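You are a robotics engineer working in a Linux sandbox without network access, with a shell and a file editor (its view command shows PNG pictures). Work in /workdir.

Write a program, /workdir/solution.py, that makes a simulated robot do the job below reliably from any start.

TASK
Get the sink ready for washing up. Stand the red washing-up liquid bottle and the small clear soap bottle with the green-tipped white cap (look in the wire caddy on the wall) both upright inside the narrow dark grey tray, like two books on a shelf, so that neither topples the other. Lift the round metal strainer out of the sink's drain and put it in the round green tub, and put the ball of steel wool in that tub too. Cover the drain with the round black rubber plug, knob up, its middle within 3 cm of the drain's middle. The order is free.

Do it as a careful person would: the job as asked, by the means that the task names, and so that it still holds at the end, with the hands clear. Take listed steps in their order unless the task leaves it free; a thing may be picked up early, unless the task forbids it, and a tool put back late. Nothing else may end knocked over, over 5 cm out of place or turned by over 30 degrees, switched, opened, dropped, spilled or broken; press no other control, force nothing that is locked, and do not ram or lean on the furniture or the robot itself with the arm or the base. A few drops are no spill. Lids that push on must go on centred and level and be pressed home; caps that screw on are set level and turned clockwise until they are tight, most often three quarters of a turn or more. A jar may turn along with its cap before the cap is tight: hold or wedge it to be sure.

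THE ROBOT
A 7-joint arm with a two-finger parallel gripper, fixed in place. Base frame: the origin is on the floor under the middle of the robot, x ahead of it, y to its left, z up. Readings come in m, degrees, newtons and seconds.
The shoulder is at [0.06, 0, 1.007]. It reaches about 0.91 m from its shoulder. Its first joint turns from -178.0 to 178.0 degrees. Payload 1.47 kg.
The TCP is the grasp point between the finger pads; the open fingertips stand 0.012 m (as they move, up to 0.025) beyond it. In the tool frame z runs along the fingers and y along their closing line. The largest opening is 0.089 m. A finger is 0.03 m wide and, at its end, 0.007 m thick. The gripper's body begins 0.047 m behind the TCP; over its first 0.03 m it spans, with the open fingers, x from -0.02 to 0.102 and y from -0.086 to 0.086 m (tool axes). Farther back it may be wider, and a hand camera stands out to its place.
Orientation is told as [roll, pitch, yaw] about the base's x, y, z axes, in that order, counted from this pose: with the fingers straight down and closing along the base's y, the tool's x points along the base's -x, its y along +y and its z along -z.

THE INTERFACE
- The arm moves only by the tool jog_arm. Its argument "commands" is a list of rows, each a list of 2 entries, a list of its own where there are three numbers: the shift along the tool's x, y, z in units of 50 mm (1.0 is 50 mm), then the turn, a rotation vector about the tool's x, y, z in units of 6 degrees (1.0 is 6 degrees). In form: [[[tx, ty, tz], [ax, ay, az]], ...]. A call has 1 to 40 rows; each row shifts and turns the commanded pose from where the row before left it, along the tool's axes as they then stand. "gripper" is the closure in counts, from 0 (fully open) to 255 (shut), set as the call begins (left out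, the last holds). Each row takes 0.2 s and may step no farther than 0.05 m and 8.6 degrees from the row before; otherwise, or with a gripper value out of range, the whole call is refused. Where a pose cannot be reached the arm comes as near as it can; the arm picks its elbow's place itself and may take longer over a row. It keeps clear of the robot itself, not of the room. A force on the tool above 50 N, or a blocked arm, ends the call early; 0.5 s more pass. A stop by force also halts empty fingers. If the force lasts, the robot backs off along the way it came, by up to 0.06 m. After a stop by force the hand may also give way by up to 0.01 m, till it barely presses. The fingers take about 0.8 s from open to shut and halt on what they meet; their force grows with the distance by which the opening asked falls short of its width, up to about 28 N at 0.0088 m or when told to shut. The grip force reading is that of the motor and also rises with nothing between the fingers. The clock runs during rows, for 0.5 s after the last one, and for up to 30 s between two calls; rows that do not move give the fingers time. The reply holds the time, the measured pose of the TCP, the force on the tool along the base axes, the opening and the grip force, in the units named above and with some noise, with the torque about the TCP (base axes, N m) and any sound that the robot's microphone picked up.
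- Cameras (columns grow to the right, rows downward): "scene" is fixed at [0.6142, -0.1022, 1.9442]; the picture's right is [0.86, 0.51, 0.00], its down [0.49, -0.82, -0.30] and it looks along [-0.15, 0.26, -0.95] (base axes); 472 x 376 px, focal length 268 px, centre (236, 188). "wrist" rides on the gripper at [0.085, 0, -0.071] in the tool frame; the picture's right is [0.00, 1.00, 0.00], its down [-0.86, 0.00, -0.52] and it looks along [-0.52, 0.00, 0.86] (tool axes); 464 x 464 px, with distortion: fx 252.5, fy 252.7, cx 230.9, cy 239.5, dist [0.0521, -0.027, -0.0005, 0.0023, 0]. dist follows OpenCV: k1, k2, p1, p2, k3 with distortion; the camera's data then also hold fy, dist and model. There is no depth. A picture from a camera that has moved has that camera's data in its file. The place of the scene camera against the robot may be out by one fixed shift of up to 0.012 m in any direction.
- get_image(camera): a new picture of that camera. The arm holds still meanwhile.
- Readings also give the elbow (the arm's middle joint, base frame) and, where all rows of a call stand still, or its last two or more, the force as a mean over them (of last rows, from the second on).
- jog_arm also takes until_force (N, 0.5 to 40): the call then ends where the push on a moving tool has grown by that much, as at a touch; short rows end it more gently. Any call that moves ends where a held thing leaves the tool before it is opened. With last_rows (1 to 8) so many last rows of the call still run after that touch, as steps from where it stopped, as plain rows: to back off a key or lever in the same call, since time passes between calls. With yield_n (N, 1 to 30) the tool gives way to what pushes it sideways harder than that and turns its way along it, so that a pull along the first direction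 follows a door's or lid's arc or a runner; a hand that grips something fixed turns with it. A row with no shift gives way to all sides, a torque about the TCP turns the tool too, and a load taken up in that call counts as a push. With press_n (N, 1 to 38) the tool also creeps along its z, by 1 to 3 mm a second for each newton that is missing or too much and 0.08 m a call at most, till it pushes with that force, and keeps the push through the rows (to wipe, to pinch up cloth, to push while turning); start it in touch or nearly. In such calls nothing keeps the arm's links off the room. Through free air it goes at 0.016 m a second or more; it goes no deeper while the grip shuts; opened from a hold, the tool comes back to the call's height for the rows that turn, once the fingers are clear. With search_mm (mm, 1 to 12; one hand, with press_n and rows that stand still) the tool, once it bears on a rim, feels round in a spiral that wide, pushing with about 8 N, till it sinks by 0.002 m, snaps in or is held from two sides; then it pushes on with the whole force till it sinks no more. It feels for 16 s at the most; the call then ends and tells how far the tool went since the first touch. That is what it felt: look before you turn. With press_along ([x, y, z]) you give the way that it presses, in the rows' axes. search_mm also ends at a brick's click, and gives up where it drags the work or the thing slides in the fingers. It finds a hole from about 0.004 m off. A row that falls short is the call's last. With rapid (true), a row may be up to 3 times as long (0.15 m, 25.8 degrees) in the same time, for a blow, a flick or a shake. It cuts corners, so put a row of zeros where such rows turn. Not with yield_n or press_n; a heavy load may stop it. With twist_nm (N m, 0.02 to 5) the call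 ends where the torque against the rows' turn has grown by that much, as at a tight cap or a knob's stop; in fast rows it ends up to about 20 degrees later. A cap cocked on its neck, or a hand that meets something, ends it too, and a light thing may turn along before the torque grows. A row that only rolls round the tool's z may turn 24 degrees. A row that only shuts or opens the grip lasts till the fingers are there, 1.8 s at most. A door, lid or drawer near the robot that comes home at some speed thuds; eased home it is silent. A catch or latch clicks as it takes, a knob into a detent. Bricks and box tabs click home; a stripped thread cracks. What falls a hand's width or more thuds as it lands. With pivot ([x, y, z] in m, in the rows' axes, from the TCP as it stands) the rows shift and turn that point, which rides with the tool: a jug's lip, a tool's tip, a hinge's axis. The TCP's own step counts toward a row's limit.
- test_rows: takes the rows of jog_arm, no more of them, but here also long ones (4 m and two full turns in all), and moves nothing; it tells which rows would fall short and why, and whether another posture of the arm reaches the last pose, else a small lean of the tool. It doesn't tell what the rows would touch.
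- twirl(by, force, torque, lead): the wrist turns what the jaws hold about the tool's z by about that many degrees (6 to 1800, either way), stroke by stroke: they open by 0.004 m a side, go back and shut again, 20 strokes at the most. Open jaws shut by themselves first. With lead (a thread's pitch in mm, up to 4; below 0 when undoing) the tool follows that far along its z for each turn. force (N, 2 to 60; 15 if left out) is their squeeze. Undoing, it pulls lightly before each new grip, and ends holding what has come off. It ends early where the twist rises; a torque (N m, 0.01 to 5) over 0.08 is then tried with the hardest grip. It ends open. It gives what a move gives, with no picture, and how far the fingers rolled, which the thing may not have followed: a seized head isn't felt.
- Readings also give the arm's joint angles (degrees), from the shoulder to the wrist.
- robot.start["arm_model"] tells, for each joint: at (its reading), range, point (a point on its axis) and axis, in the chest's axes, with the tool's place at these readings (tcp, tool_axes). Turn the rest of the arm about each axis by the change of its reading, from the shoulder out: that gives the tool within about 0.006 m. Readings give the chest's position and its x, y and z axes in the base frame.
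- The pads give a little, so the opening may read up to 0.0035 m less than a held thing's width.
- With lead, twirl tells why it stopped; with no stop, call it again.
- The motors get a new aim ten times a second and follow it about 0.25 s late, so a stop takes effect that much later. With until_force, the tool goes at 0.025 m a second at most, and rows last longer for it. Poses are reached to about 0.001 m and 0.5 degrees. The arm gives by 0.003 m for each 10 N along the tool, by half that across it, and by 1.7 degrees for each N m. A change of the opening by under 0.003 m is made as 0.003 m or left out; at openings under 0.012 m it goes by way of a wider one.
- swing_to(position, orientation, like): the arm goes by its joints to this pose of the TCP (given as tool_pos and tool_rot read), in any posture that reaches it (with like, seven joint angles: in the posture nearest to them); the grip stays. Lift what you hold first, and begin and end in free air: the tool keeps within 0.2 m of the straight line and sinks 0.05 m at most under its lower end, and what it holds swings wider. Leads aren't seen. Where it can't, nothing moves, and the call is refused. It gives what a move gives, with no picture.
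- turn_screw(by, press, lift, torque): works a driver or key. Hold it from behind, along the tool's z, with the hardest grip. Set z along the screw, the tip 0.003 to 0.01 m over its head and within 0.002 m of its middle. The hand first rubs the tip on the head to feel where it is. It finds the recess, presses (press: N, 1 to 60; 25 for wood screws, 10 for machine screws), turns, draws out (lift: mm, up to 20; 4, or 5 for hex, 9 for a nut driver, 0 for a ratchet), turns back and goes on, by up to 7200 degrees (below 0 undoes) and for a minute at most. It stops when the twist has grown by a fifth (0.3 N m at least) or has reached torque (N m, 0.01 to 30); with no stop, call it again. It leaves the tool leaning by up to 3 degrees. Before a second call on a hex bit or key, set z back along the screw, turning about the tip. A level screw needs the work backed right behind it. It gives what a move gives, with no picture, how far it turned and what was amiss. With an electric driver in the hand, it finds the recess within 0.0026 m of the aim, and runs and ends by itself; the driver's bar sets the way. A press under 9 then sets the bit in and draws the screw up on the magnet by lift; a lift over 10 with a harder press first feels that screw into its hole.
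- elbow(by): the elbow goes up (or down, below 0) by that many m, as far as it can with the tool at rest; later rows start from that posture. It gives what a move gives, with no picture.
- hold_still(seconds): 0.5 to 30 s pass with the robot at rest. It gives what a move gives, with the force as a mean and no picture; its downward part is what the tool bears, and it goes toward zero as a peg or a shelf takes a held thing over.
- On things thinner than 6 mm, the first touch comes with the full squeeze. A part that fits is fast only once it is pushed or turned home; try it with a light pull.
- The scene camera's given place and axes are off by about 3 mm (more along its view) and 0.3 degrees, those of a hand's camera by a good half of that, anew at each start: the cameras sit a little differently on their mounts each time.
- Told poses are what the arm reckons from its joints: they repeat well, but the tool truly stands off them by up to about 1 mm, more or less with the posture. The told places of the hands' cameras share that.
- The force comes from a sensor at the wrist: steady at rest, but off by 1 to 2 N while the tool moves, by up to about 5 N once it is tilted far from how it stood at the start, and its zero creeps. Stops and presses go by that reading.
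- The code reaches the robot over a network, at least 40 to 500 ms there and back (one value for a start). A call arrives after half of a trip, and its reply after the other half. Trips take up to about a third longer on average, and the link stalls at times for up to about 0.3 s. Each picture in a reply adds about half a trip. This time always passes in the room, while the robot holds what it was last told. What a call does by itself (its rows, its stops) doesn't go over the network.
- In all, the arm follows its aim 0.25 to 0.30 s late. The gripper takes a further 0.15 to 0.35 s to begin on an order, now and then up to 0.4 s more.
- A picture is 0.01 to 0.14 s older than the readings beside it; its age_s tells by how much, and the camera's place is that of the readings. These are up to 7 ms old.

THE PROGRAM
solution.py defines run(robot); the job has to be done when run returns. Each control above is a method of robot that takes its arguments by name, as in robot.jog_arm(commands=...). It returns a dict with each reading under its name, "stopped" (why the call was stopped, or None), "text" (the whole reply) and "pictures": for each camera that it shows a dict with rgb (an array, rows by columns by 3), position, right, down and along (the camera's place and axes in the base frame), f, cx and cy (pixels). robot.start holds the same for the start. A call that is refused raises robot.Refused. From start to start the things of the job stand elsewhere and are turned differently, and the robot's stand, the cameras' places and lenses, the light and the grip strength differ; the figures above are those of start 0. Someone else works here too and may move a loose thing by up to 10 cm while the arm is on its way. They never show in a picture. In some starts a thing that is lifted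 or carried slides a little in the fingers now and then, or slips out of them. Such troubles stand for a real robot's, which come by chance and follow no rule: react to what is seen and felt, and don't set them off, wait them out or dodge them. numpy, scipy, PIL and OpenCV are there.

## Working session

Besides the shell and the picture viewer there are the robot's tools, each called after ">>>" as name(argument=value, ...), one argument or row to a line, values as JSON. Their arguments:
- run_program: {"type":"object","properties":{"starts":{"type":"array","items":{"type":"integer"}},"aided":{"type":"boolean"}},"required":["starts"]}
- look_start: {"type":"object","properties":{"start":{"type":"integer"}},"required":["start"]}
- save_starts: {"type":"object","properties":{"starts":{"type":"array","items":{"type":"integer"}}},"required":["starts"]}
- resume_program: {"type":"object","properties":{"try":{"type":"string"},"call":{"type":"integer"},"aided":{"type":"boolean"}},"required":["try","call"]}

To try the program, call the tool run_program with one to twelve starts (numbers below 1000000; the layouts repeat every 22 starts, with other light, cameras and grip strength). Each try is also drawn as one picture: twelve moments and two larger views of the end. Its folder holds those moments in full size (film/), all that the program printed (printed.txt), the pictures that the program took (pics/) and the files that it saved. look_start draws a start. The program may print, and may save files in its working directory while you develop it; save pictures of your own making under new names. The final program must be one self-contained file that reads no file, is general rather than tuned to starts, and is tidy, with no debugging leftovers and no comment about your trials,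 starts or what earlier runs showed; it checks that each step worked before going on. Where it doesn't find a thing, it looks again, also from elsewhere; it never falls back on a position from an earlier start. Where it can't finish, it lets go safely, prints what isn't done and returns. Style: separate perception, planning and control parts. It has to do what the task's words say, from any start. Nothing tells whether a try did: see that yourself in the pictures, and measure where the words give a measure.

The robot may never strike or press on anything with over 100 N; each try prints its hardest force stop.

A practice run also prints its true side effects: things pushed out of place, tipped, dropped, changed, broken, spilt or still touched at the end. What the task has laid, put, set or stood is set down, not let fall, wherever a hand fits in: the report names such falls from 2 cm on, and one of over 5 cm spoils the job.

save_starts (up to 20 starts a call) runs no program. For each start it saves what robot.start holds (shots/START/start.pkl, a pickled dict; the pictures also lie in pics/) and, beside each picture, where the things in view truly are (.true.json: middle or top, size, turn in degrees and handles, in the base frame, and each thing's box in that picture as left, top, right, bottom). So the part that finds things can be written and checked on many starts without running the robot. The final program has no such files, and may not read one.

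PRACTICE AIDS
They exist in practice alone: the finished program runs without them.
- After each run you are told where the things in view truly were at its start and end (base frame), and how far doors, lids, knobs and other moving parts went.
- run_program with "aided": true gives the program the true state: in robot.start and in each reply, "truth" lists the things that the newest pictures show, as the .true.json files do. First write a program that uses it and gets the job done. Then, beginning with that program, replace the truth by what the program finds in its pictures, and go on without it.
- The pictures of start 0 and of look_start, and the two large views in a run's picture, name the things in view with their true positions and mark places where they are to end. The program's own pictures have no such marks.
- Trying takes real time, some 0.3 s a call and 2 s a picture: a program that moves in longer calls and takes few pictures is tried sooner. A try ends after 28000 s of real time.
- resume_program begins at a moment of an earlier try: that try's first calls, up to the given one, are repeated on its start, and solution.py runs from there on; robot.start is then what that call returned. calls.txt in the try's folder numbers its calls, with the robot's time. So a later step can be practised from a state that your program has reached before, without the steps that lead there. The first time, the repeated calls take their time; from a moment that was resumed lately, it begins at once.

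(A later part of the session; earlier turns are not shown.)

View /tmp/s77.png

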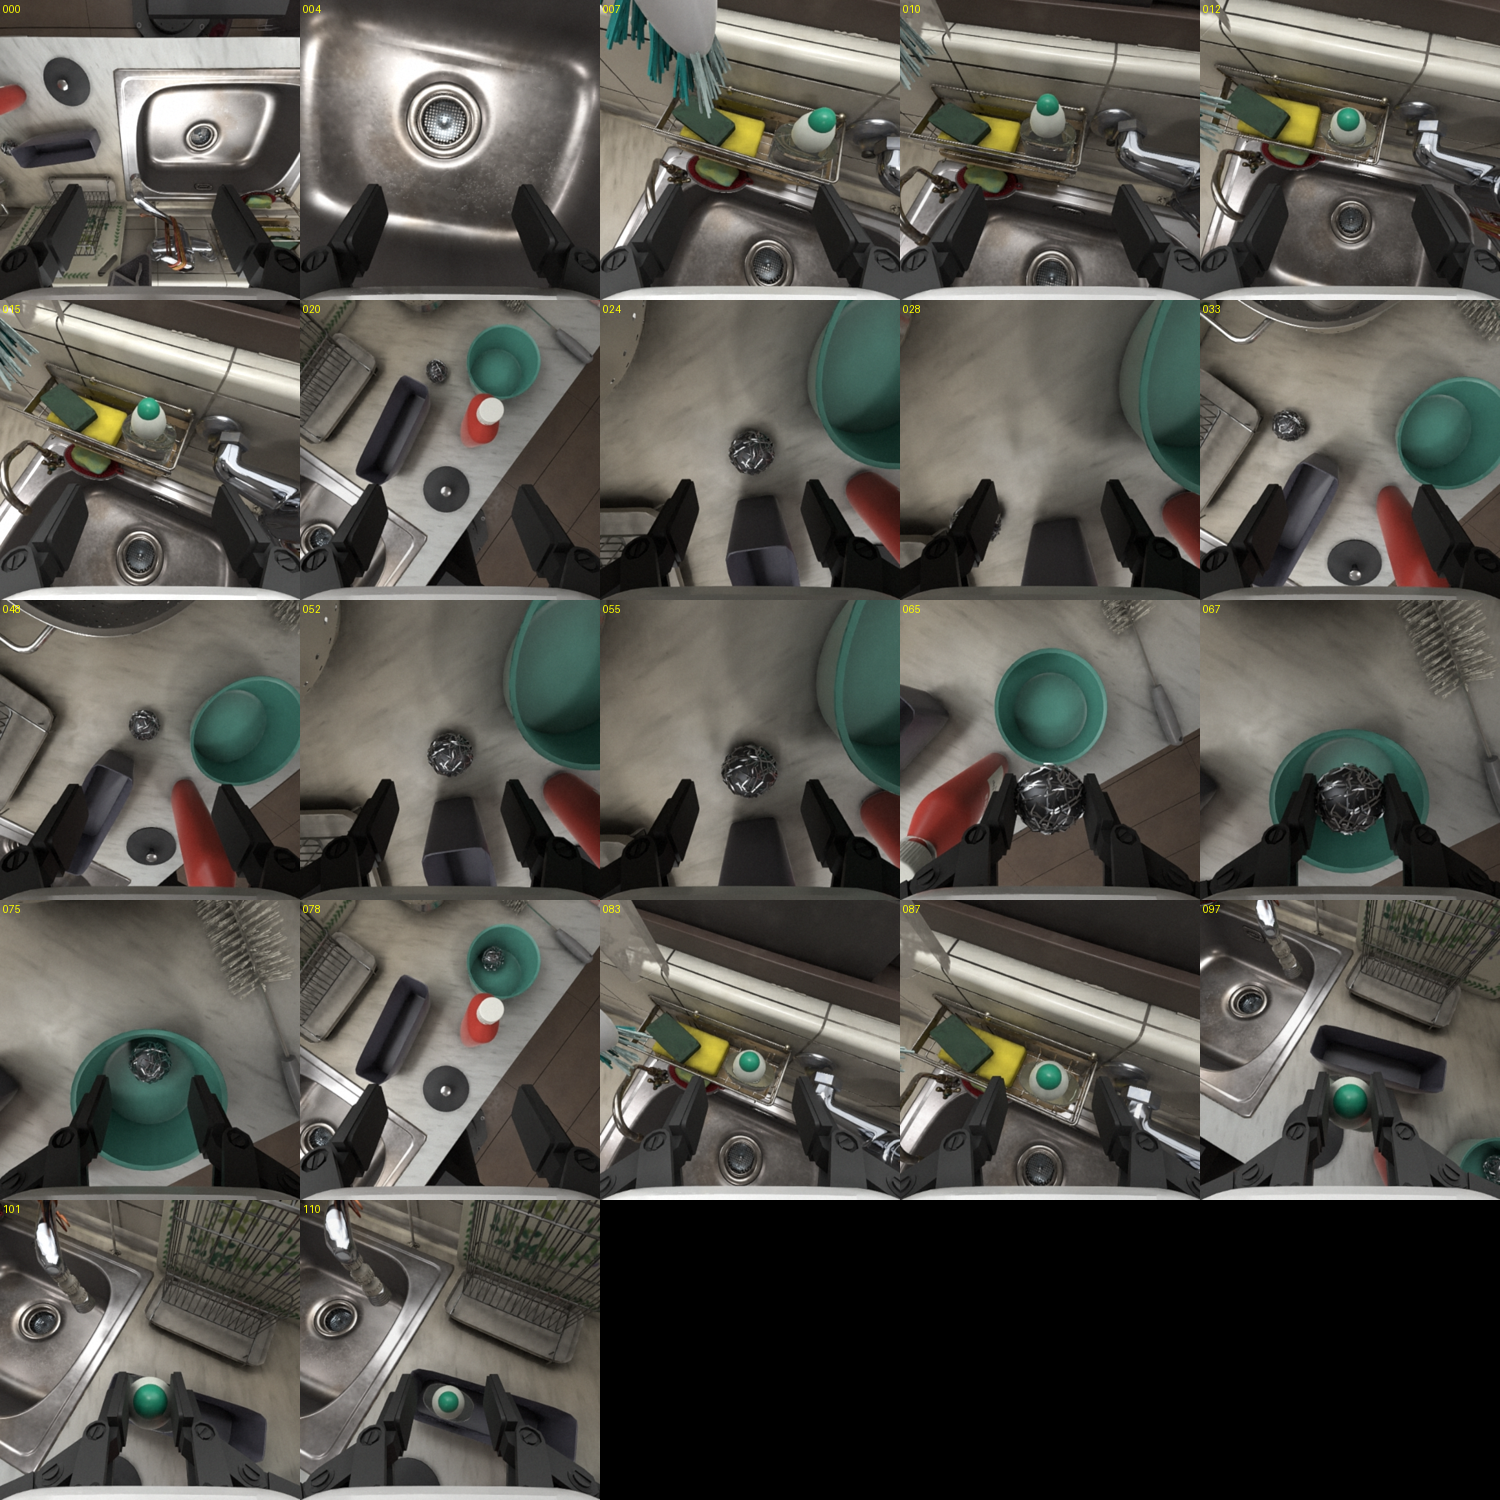

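View /tmp/s84.png

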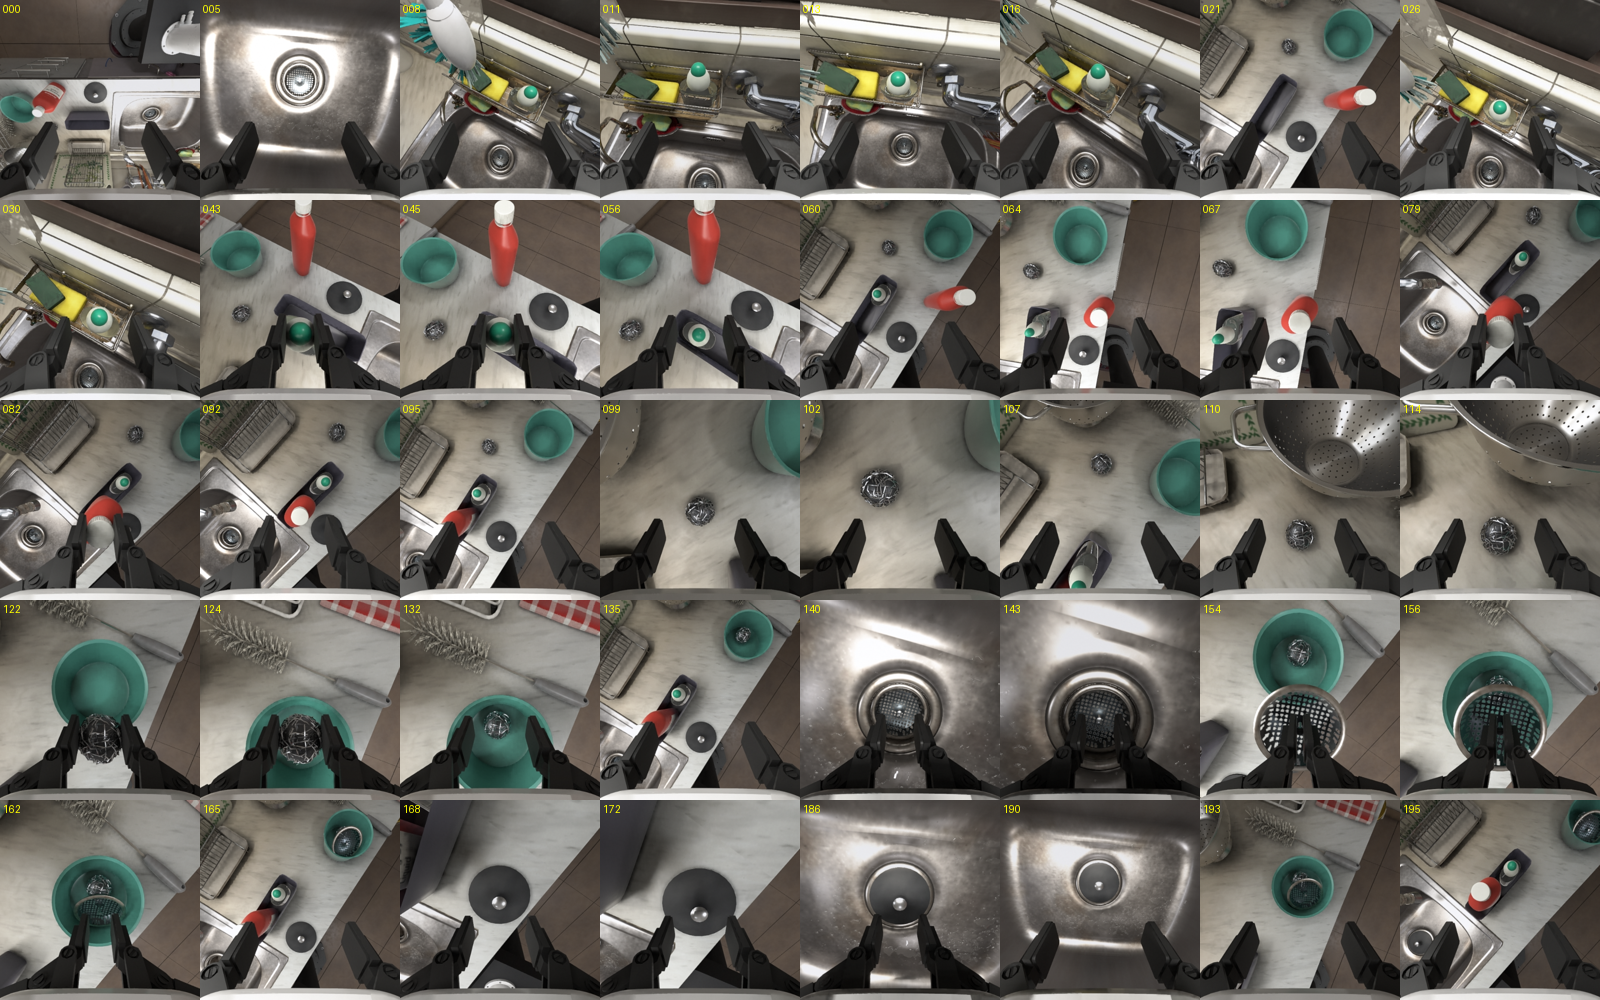

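View /tmp/s1076.png

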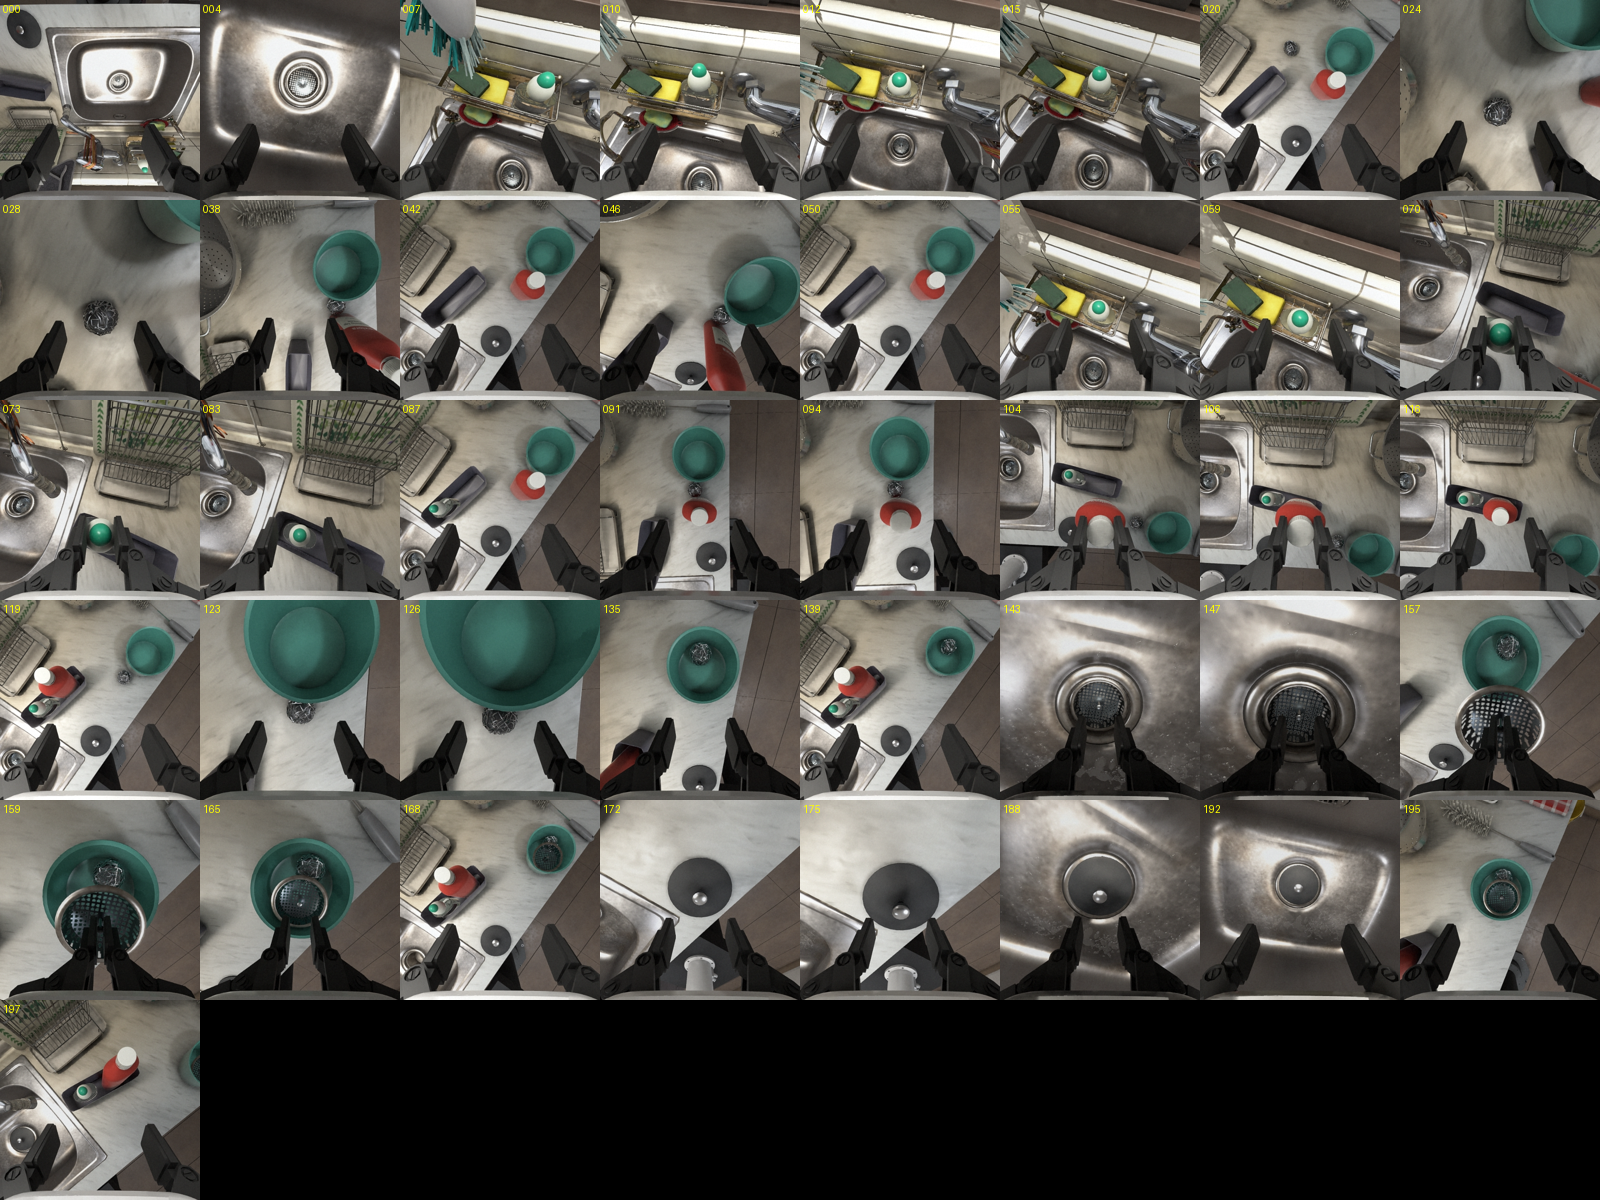

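View /tmp/s8083.png

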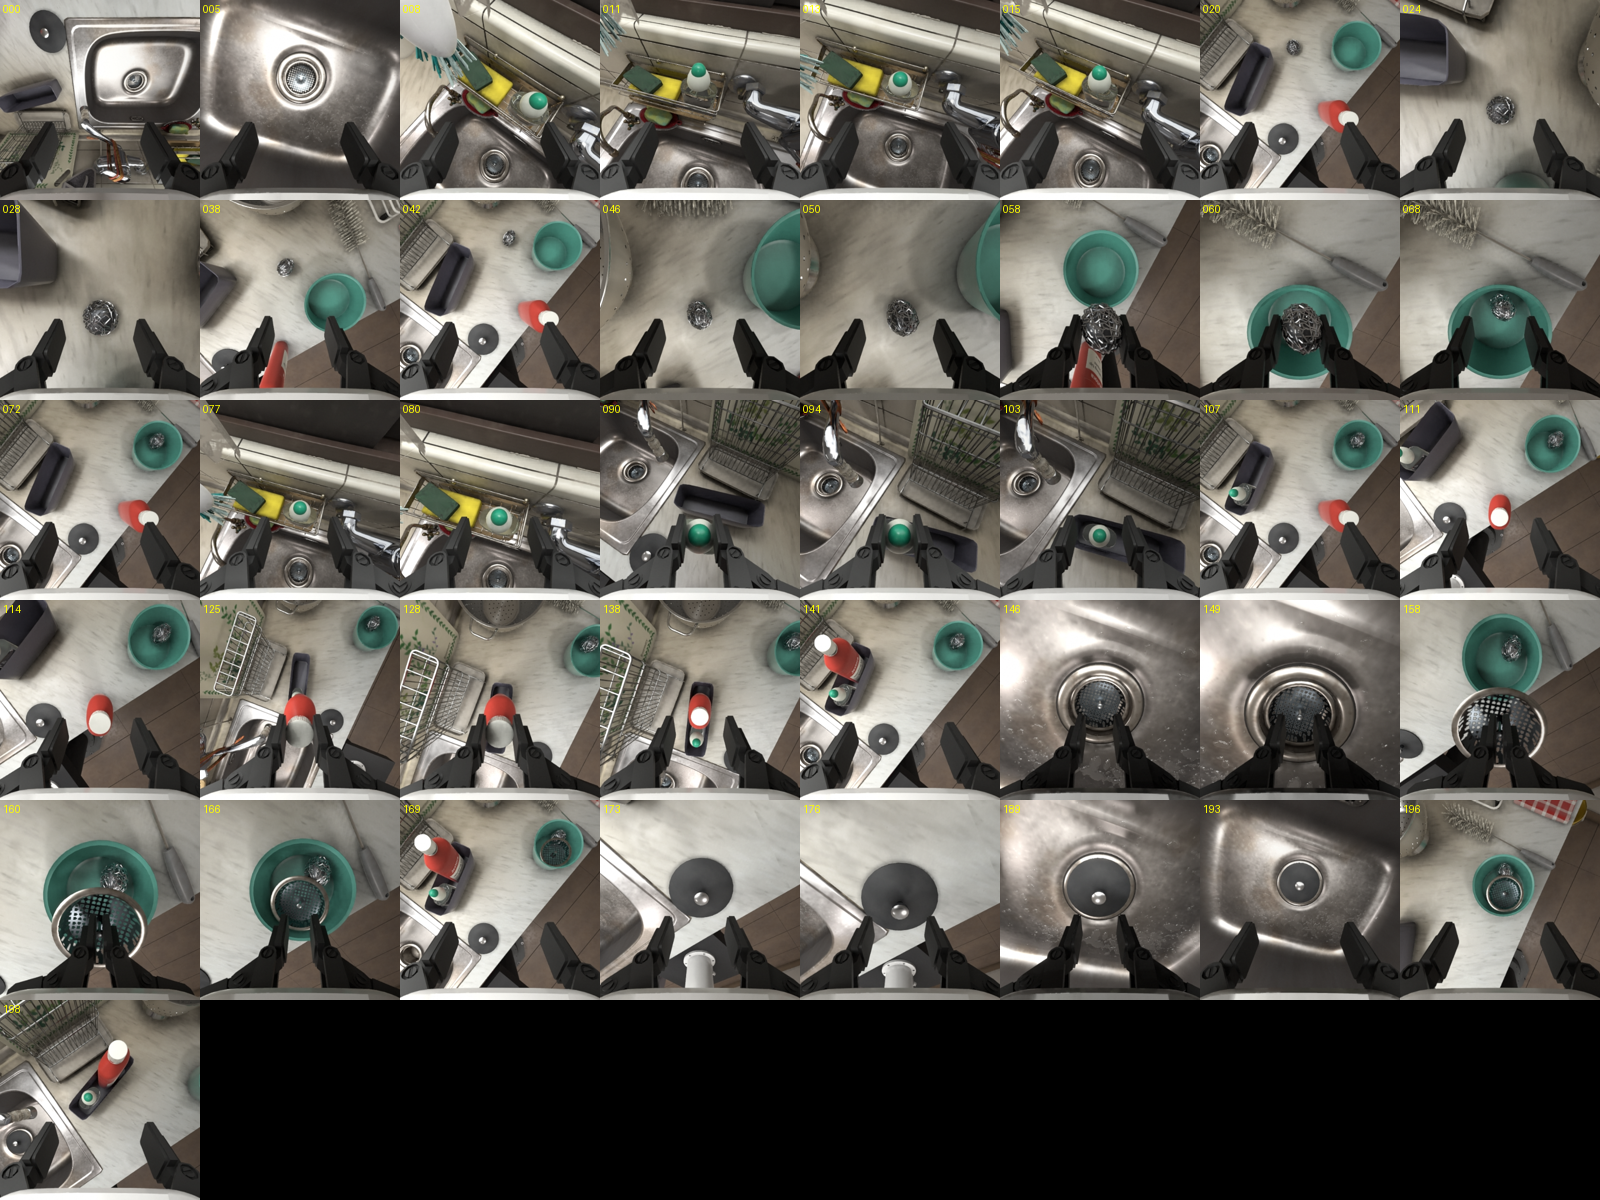

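```bash
cd /workdir && sed -n 17,40p runs/035_start1076/calls.txt | tr '\n' ';'; echo; echo; sed -n 92,118p runs/035_start1076/calls.txt | tr '\n' ';'; echo; ls runs/035_start1076/film; ls; grep -n "^def \|^class \|^    def " solution.py | sed -n 1,200p
```

```text
17 33.8 s jog_arm;18 36.3 s swing_to;19 36.4 s get_image;20 37.4 s jog_arm;21 39.6 s jog_arm;22 39.7 s get_image;23 42.1 s jog_arm;24 44.4 s jog_arm;25 46.8 s jog_arm;26 49.9 s jog_arm;27 51.8 s swing_to;28 54.5 s jog_arm;29 56.7 s jog_arm;30 56.8 s get_image;31 59.4 s jog_arm;32 61.7 s swing_to;33 61.9 s get_image;34 69.1 s jog_arm;35 71.4 s swing_to;36 71.5 s get_image;37 75.4 s jog_arm;38 77.8 s swing_to;39 77.9 s get_image;40 86.5 s jog_arm;

92 181.0 s get_image;93 183.6 s jog_arm;94 185.8 s swing_to;95 185.9 s get_image;96 189.2 s jog_arm;97 191.0 s swing_to;98 191.1 s get_image;99 192.0 s jog_arm;100 194.3 s jog_arm;101 194.4 s get_image;102 196.6 s jog_arm;103 198.9 s jog_arm;104 201.3 s jog_arm;105 204.4 s jog_arm;106 206.2 s swing_to;107 208.9 s jog_arm;108 211.2 s jog_arm;109 211.3 s get_image;110 213.8 s jog_arm;111 215.7 s swing_to;112 215.8 s get_image;113 218.9 s jog_arm;114 221.8 s swing_to;115 224.3 s swing_to;116 224.5 s get_image;117 225.4 s jog_arm;118 227.7 s jog_arm;
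00_0s.png
01_12s.png
02_34s.png
03_62s.png
04_86s.png
05_106s.png
06_127s.png
07_150s.png
08_181s.png
09_225s.png
10_266s.png
11_308s.png
build.sh
dev
pics
runs
shots
solution.py
src
src_before_float
src_before_lying
src_before_rake
src_before_sunk
src_v2
start0
view
43:def about_z(angle):
48:def heading(angle):
52:def wrap(angle, period=2 * np.pi):
56:def unit(vectors):
60:def at_height(point, z):
64:def apart(a, b):
69:def within(point, rectangle, margin=0.0):
75:class Pose:
81:    def level(cls, x, y, z, yaw=0.0):
85:    def yaw(self):
89:    def tilt(self):
93:    def lies(self):
97:    def bearing(self):
101:    def outer(self, points):
104:    def inner(self, points):
107:    def shifted(self, by):
110:    def inverse(self):
113:    def __matmul__(self, other):
117:class Shape:
120:    def __init__(self, sections, cue, contrast, squareness=2.0):
159:def bulk(name):
164:def lying_axes(bearing, pitch=0.0):
170:def laid(name, spot, bearing):
175:def footing(name, pose):
183:def stands_in(holder, pose, point):
189:def fingertip(opening):
200:def blur(image, sigma):
204:def lookup(image, pixels):
214:def white_balanced(rgb):
225:class View:
228:    def __init__(self, picture):
239:    def project(self, points):
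251:    def ray(self, pixel):
257:    def on_level(self, pixel, z):
261:    def pixel_size(self, point):
264:    def hide(self, points, margin=3):
269:    def hide_hand(self, tool, opening):
279:    def without(self, points):
286:    def share_seen(self, points):
289:    def cue(self, name):
295:    def _make_cue(self, name):
308:    def plan(self, name, frame, rectangle, z, step):
317:class Sighting:
323:    def merit(self):
327:def outline(view, shape, pose, count=90):
345:def nearest_edges(image, pixels, normals, reach, contrast, either_way=False):
362:def nudged(pose, change, pivot):
374:def fit_edges(parts, pose, freedom=STANDING, reaches=(0.014, 0.008, 0.004, 0.002, 0.002),
415:def shape_parts(views, shape):
420:def likely_poses(view, shape, room, rectangle, z, count=3):
449:def sink_lines():
462:def fit_room(views, room, reaches):
465:    def lines(view, pose):
473:def find_room(view):
500:def solidity(view, shape, pose):
518:def plug_likeness(view, pose):
530:def wool_likeness(view, pose):
547:def fit_shape(view, shape, pose):
563:def fit_red(view, pose, freedom=STANDING, reaches=(0.012, 0.006, 0.003, 0.002, 0.002)):
574:def find_red(view, guesses):
580:def red_hang(view, expected, doubted):
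588:def green_spots(view):
600:def find_soap(view, room, rectangle, z):
615:def soap_yaw(views, place):
636:def fit_lying_soap(views, pose, freedom=LYING):
650:def fit_lying(view, name, pose):
654:def find_lying(view, name, room, rectangle, z):
669:def slanting_soap(views, pose):
682:def find_rings(view, guess, radii, reach):
703:def mesh_share(view, middle, radius=0.028):
716:def find_strainer(view, room, rectangle, z):
731:def tub_contents(view, tub):
751:def find_thing(view, name, room, rectangle, z, expected=None):
772:class Scene:
778:    def __init__(self):
782:    def around(self, point, reach):
786:    def contents(self, holder):
790:    def is_done(self, name):
797:    def note(self, name, pose):
803:    def expect(self, name, pose):
821:    def spot(self, view, name, rectangle, z, expected=None):
838:    def last_spot(self, name, reach):
843:    def confirm(self, view, name):
847:    def refresh(self, view, name):
851:    def haunts(self, name):
870:def hand_axes(azimuth, lean):
877:def facing(axes):
882:def turn_between(a, b):
886:def between(a, b, share):
892:class Kinematics:
895:    def __init__(self, start):
904:    def azimuth(self, point):
908:    def chain(self, joints):
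919:    def pose(self, joints):
923:    def solve(self, poses):
944:    def spheres(self, joints, extra):
959:def hand_balls(opening, fingers=True, load=None):
980:class Obstacles:
983:    def __init__(self, room, things):
1032:    def without(self, *names):
1035:    def distance(self, points, counter=True):
1056:class Grip:
1091:class Load:
1098:def grip_for(name, pose):
1105:def corner_at(point, axes, opening):
1110:def grasp_pose(grip, thing, azimuth, lean):
1122:def approach_pose(grip, grasp):
1128:class Goal:
1136:class Planner:
1139:    def __init__(self, start, mount):
1143:    def clearance(self, joints, obstacles, balls):
1147:    def strain(self, poses, obstacles, balls):
1157:    def stroke_strain(self, pairs, obstacles, opening):
1163:    def setting_poses(self, name, held, goal):
1177:    def placings(self, name, helds, goals, obstacles, liked=None):
1193:    def transfer(self, name, goals, obstacles):
1222:    def touch_strain(self, tools, shifts, obstacles):
1227:    def touchings(self, obstacles):
1235:    def drawing(self, goals, obstacles):
1261:    def sequence(self, names, room, things):
1282:    def vantage(self, target, distance, obstacles, balls, slant=0.0, turn=0.0):
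1299:    def standoff(self, above, rim, obstacles, balls):
1312:    def inland(self, tool, rise, obstacles, balls):
1323:    def route(self, joints, tool, goal, obstacles, balls, load=None):
1358:    def leg_costs(self, a, b, count, obstacles, balls, load, least_gap):
1378:def joint_travel(a, b):
1382:def shortest_path(costs):
1394:def goals_for(name, things, room, side):
1416:def parking_goals(name, obstacles):
1428:def laying_goals(name, room):
1438:class Setback(Exception):
1442:class Arm:
1450:    def __init__(self, robot):
1456:    def _read(self, reply):
1463:    def _moved(self, reply):
1470:    def holds(self, grip):
1474:    def look_round(self):
1477:    def look(self):
1482:    def swing(self, pose, joints):
1495:    def slide(self, goal, step=0.02, touch=None):
1514:    def feel(self, goal, slow=0.012):
1521:    def set_opening(self, opening):
1526:class Pilot:
1529:    def __init__(self, arm, planner, scene):
1532:    def obstacles(self):
1535:    def balls(self):
1538:    def go(self, pose):
1546:    def _swing(self, joints, splits=2):
1553:    def look_at(self, point, distance, slant=0.0, turn=0.0):
1565:class Scout:
1570:    def __init__(self, pilot):
1573:    def find_kitchen(self):
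1598:    def survey(self):
1610:    def search(self, name):
1625:    def measure_soap(self, first):
1642:    def inspect(self):
1660:class Handler:
1663:    def __init__(self, pilot, scout):
1668:    def goals(self, name):
1671:    def resting_places(self, name):
1676:    def choose_grasp(self, name):
1685:    def is_at(self, name, pose):
1692:    def draw_out(self, tool, shift):
1706:    def close_in(self, name):
1731:    def pick(self, name):
1748:    def lift(self, thing):
1763:    def placing(self, goals, liked=None):
1770:    def look_past_load(self, doubted):
1779:    def line_up(self, name, doubted):
1804:    def lower(self, goal, tool):
1813:    def release(self):
1825:    def place(self, name):
1839:    def free_hand(self):
1856:class Job:
1864:    def __init__(self, robot):
1872:    def undone(self):
1875:    def due(self):
1883:    def attempt(self, name):
1898:    def work(self):
1910:    def run(self):
1919:def run(robot):
```

View /workdir/runs/035_start1076/film.png

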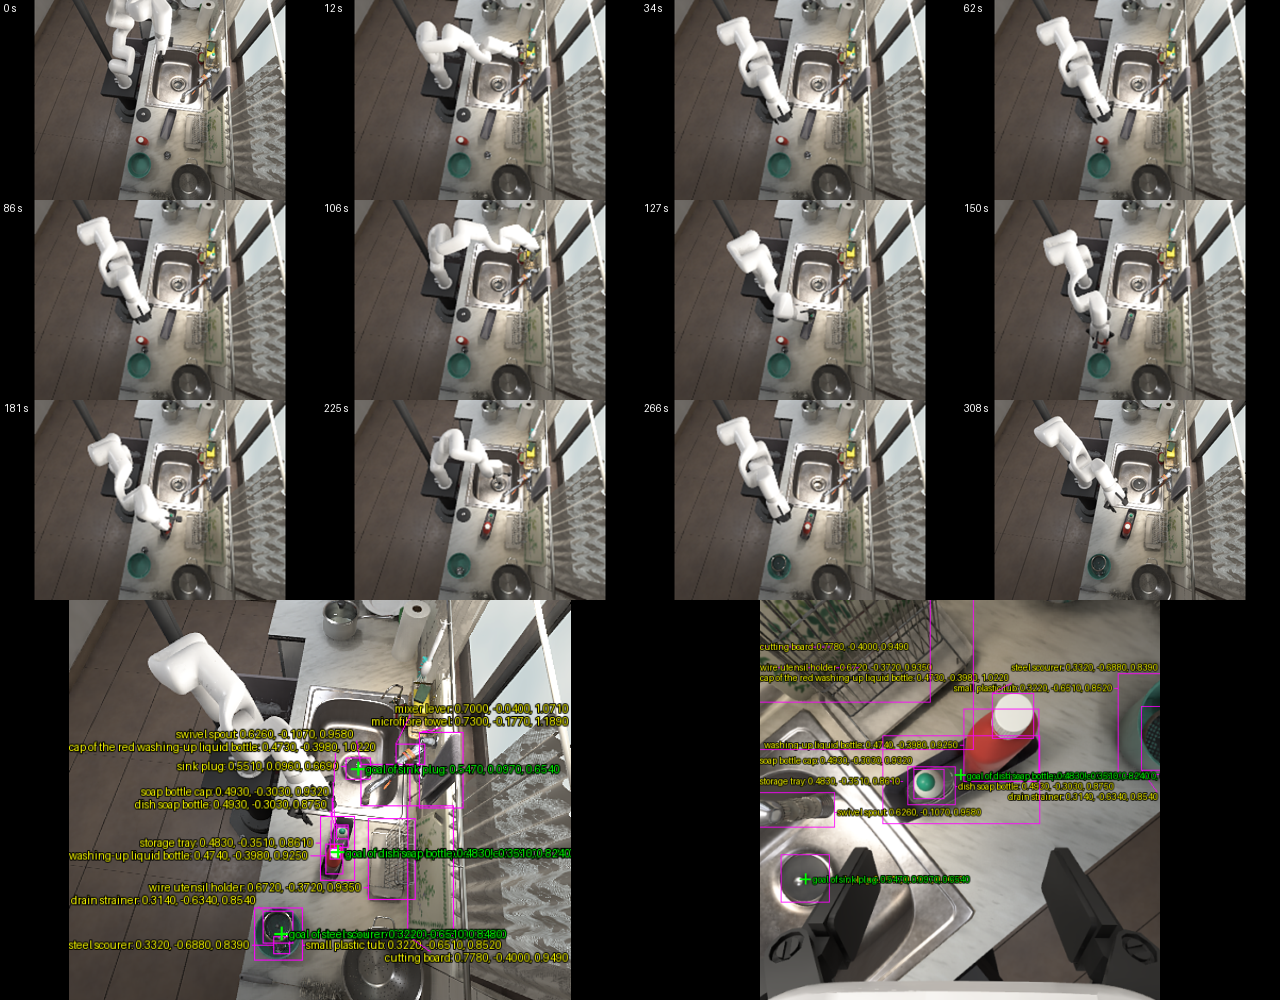

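```bash
cd /workdir && cat build.sh && sed -n 1054,1126p solution.py && sed -n 1436,1564p solution.py
```

```text
#!/bin/bash
cd /workdir
python3 - "$@" <<'P'
import glob,sys
s='\n\n'.join(open(f).read() for f in sorted(glob.glob('src/*.py')))
if 'dev' in sys.argv: s+=open('dev/hook.py').read()
for a in sys.argv[1:]:
    if a.endswith('.py'): s+=open(a).read()
open('solution.py','w').write(s)
compile(s,'solution.py','exec')
P

@dataclass(frozen=True)
class Grip:
    """How a thing is taken from above."""
    low: float          # the fingers' lowest corner, above the thing's foot
    bite: float         # the middle of the held part, above that corner
    width: float        # of the held part
    held: tuple         # the least and most opening that tells it is held
    opening: float      # on the way in
    release: float      # opening when letting go
    lift: float         # straight up, to get it clear
    leans: tuple        # degrees, the most liked first
    along: float = 0.0  # on a lying bottle, from its foot to the held part


GRIPS = {
    "soap": Grip(0.090, 0.011, 0.032, (0.018, 0.042), 0.064, 0.052, 0.074, (37, 42, 48)),
    "red": Grip(0.188, 0.008, 0.031, (0.024, 0.038), 0.070, 0.056, 0.095, (25, 20, 30, 15, 36, 8)),
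    "wool": Grip(0.003, 0.012, 0.050, (0.012, 0.056), 0.076, 0.058, 0.060, (20, 25, 15, 30, 8, 35, 41, 48, 55)),
    "strainer": Grip(0.005, 0.016, 0.008, (0.003, 0.013), 0.032, 0.024, 0.065, (15, 20, 10, 25, 30, 35)),
    "plug": Grip(0.014, 0.011, 0.017, (0.008, 0.026), 0.058, 0.040, 0.040, (8, 0, 15, 22)),
}
LYING_GRIPS = {
    "soap": Grip(0.005, 0.016, 0.032, (0.018, 0.042), 0.060, 0.052, 0.04,
                 (-25, -15, 0, 15, 25, 35, 45), along=0.104),
    "red": Grip(0.008, 0.017, 0.078, (0.066, 0.083), 0.089, 0.089, 0.04, (-20, -10, 0, 10, 20), along=0.125),
}
BELLY_GRIP = Grip(0.003, 0.014, 0.070, (0.036, 0.076), 0.089, 0.089, 0.05,       # soap, cap down in the drain
                  (0, -10, 10, -20, 20, -30, 30), along=0.04)
HOVER = 0.075
SKIM = 0.03         # height at which a bottle is drawn back from the counter's edge
DRAW_RISE = 0.035   # the fingertips come down on the wool from this height
DRAW_COST = 2.0
LEG_COST = 0.5


@dataclass(frozen=True)
class Load:
    """A thing in the hand, its pose in the tool's frame, and the grip on it."""
    name: str
    pose: Pose
    grip: Grip


def grip_for(name, pose):
    if not pose.lies:
        return GRIPS[name]
    is_sunk = name == "soap" and pose.outer(LYING_GRIPS[name].along * UP)[2] < BASIN_Z + 0.012
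    return BELLY_GRIP if is_sunk else LYING_GRIPS[name]


def corner_at(point, axes, opening):
    """The tool pose that has the fingers' lowest corner at a point."""
    return Pose(point - axes @ [-0.015, 0, fingertip(opening)], axes)


def grasp_pose(grip, thing, azimuth, lean):
    """The tool pose that has a thing's held part in the middle of the pads."""
    if lean < 0:
        return grasp_pose(grip, thing, azimuth + np.pi, -lean) @ Pose.level(0, 0, 0, np.pi)
    if thing.lies:
        azimuth += wrap(thing.bearing - azimuth, np.pi)
        thing = Pose(thing.outer(grip.along * UP) - (grip.low + grip.bite) * UP)
    axes, slope = hand_axes(azimuth, lean), max(np.tan(lean), 1e-6)
    near, far = -grip.bite * slope, min(grip.bite / slope, 0.03 / np.cos(lean) - grip.bite * slope)
    return corner_at(thing.place + grip.low * UP - heading(azimuth) * (near + far) / 2, axes, grip.width)


def approach_pose(grip, grasp):
    """Where the hand waits and looks before it goes in; the soap is come at from the front."""
    return grasp.shifted(-0.06 * grasp.axes[:, 2] + 0.02 * UP if grip is GRIPS["soap"] else HOVER * UP)


# ======================================================================================

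class Setback(Exception):
    """A step didn't work; the job takes stock and tries again."""


class Arm:
    """The robot's calls in terms of poses, with its newest readings."""

    FINGERS_DOWN = np.diag([-1.0, 1.0, -1.0])
    STILL = [[0.0, 0.0, 0.0], [0.0, 0.0, 0.0]]
    MOST_ROWS = 40
    TOUCH = 3.0     # N

    def __init__(self, robot):
        self.robot, self.load, self.dropped = robot, None, None
        self._read(robot.start)
        wrist = View(robot.start["pictures"]["wrist"])
        self.mount = self.tool.inverse() @ Pose(wrist.eye, wrist.axes)

    def _read(self, reply):
        turn = Rotation.from_euler("xyz", reply["tool_rot"], degrees=True).as_matrix()
        self.tool = Pose(np.array(reply["tool_pos"], float), turn @ self.FINGERS_DOWN)
        self.joints = np.radians(reply["joint angles"])
        self.opening = float(np.clip(reply["grip_width"], 0, FULL_OPENING))
        self.stopped = reply.get("stopped")

    def _moved(self, reply):
        """Takes in a move's readings; a load that has left the fingers is a setback."""
        self._read(reply)
        if self.load and (not self.holds(self.load.grip) or "left" in (self.stopped or "")):
            self.load, self.dropped = None, self.load
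            raise Setback(f"the {self.dropped.name} slipped")

    def holds(self, grip):
        least, most = grip.held
        return least <= self.opening <= most

    def look_round(self):
        return View(self.robot.get_image(camera="scene")["pictures"]["scene"])

    def look(self):
        view = View(self.robot.get_image(camera="wrist")["pictures"]["wrist"])
        view.hide_hand(self.tool, self.opening)
        return view

    def swing(self, pose, joints):
        """Goes by the joints to a pose; False if the robot refuses."""
        angles = Rotation.from_matrix(pose.axes @ self.FINGERS_DOWN).as_euler("xyz", degrees=True)
        try:
            reply = self.robot.swing_to(position=pose.place.tolist(), orientation=angles.tolist(),
                                        like=np.degrees(joints).tolist())
        except self.robot.Refused:
            return False
        self._moved(reply)
        if self.stopped:
            raise Setback("the arm was stopped on its way")
        return True

    def slide(self, goal, step=0.02, touch=None):
        """Goes straight to a pose in rows of `step`; False if something stops it on the way."""
        start = self.tool
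        count = int(np.ceil(max(np.linalg.norm(goal.place - start.place) / step,
                                turn_between(goal.axes, start.axes) / (4 * DEG), 1)))
        poses = [between(start, goal, k / count) for k in range(count + 1)]
        rows = [[(a.inner(b.place) / 0.05).tolist(),
                 (Rotation.from_matrix(a.axes.T @ b.axes).as_rotvec() / (6 * DEG)).tolist()]
                for a, b in zip(poses, poses[1:])]
        guard = {} if touch is None else {"until_force": touch}
        for first in range(0, count, self.MOST_ROWS):
            try:
                self._moved(self.robot.jog_arm(commands=rows[first:first + self.MOST_ROWS], **guard))
            except self.robot.Refused as refusal:
                raise Setback("the arm refuses the move") from refusal
            if self.stopped:
                return False
        return True

    def feel(self, goal, slow=0.012):
        """Goes straight to a pose, slowly over the last stretch; False at a touch on the way."""
        gap = np.linalg.norm(goal.place - self.tool.place)
        if gap > slow + 0.003 and not self.slide(between(self.tool, goal, 1 - slow / gap), 0.004, self.TOUCH):
            return False
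        return self.slide(goal, 0.0015, self.TOUCH)

    def set_opening(self, opening):
        closure = int(round(255 * (1 - opening / FULL_OPENING)))
        self._read(self.robot.jog_arm(commands=[self.STILL] * 6, gripper=closure))


class Pilot:
    """Takes the arm from pose to pose, clear of all that is known to stand about."""

    def __init__(self, arm, planner, scene):
        self.arm, self.planner, self.scene = arm, planner, scene

    def obstacles(self):
        return Obstacles(self.scene.room, self.scene.things)

    def balls(self):
        return hand_balls(self.arm.opening, load=self.arm.load)

    def go(self, pose):
        postures = self.planner.route(self.arm.joints, self.arm.tool, pose, self.obstacles(),
                                      self.balls(), self.arm.load)
        if postures is None:
            raise Setback("there is no free way")
        for joints in postures:
            self._swing(joints)

    def _swing(self, joints, splits=2):
        if not self.arm.swing(self.planner.arm.pose(joints), joints):
            if splits == 0:
                raise Setback("the arm refuses the way")
            self._swing((self.arm.joints + joints) / 2, splits - 1)
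            self._swing(joints, splits - 1)

    def look_at(self, point, distance, slant=0.0, turn=0.0):
        pose = self.planner.vantage(point, distance, self.obstacles(), self.balls(), slant, turn)
        if pose is None:
            raise Setback("there is no place to look from")
        self.go(pose)
        return self.arm.look()


# ======================================================================================
# The job
# ======================================================================================
```

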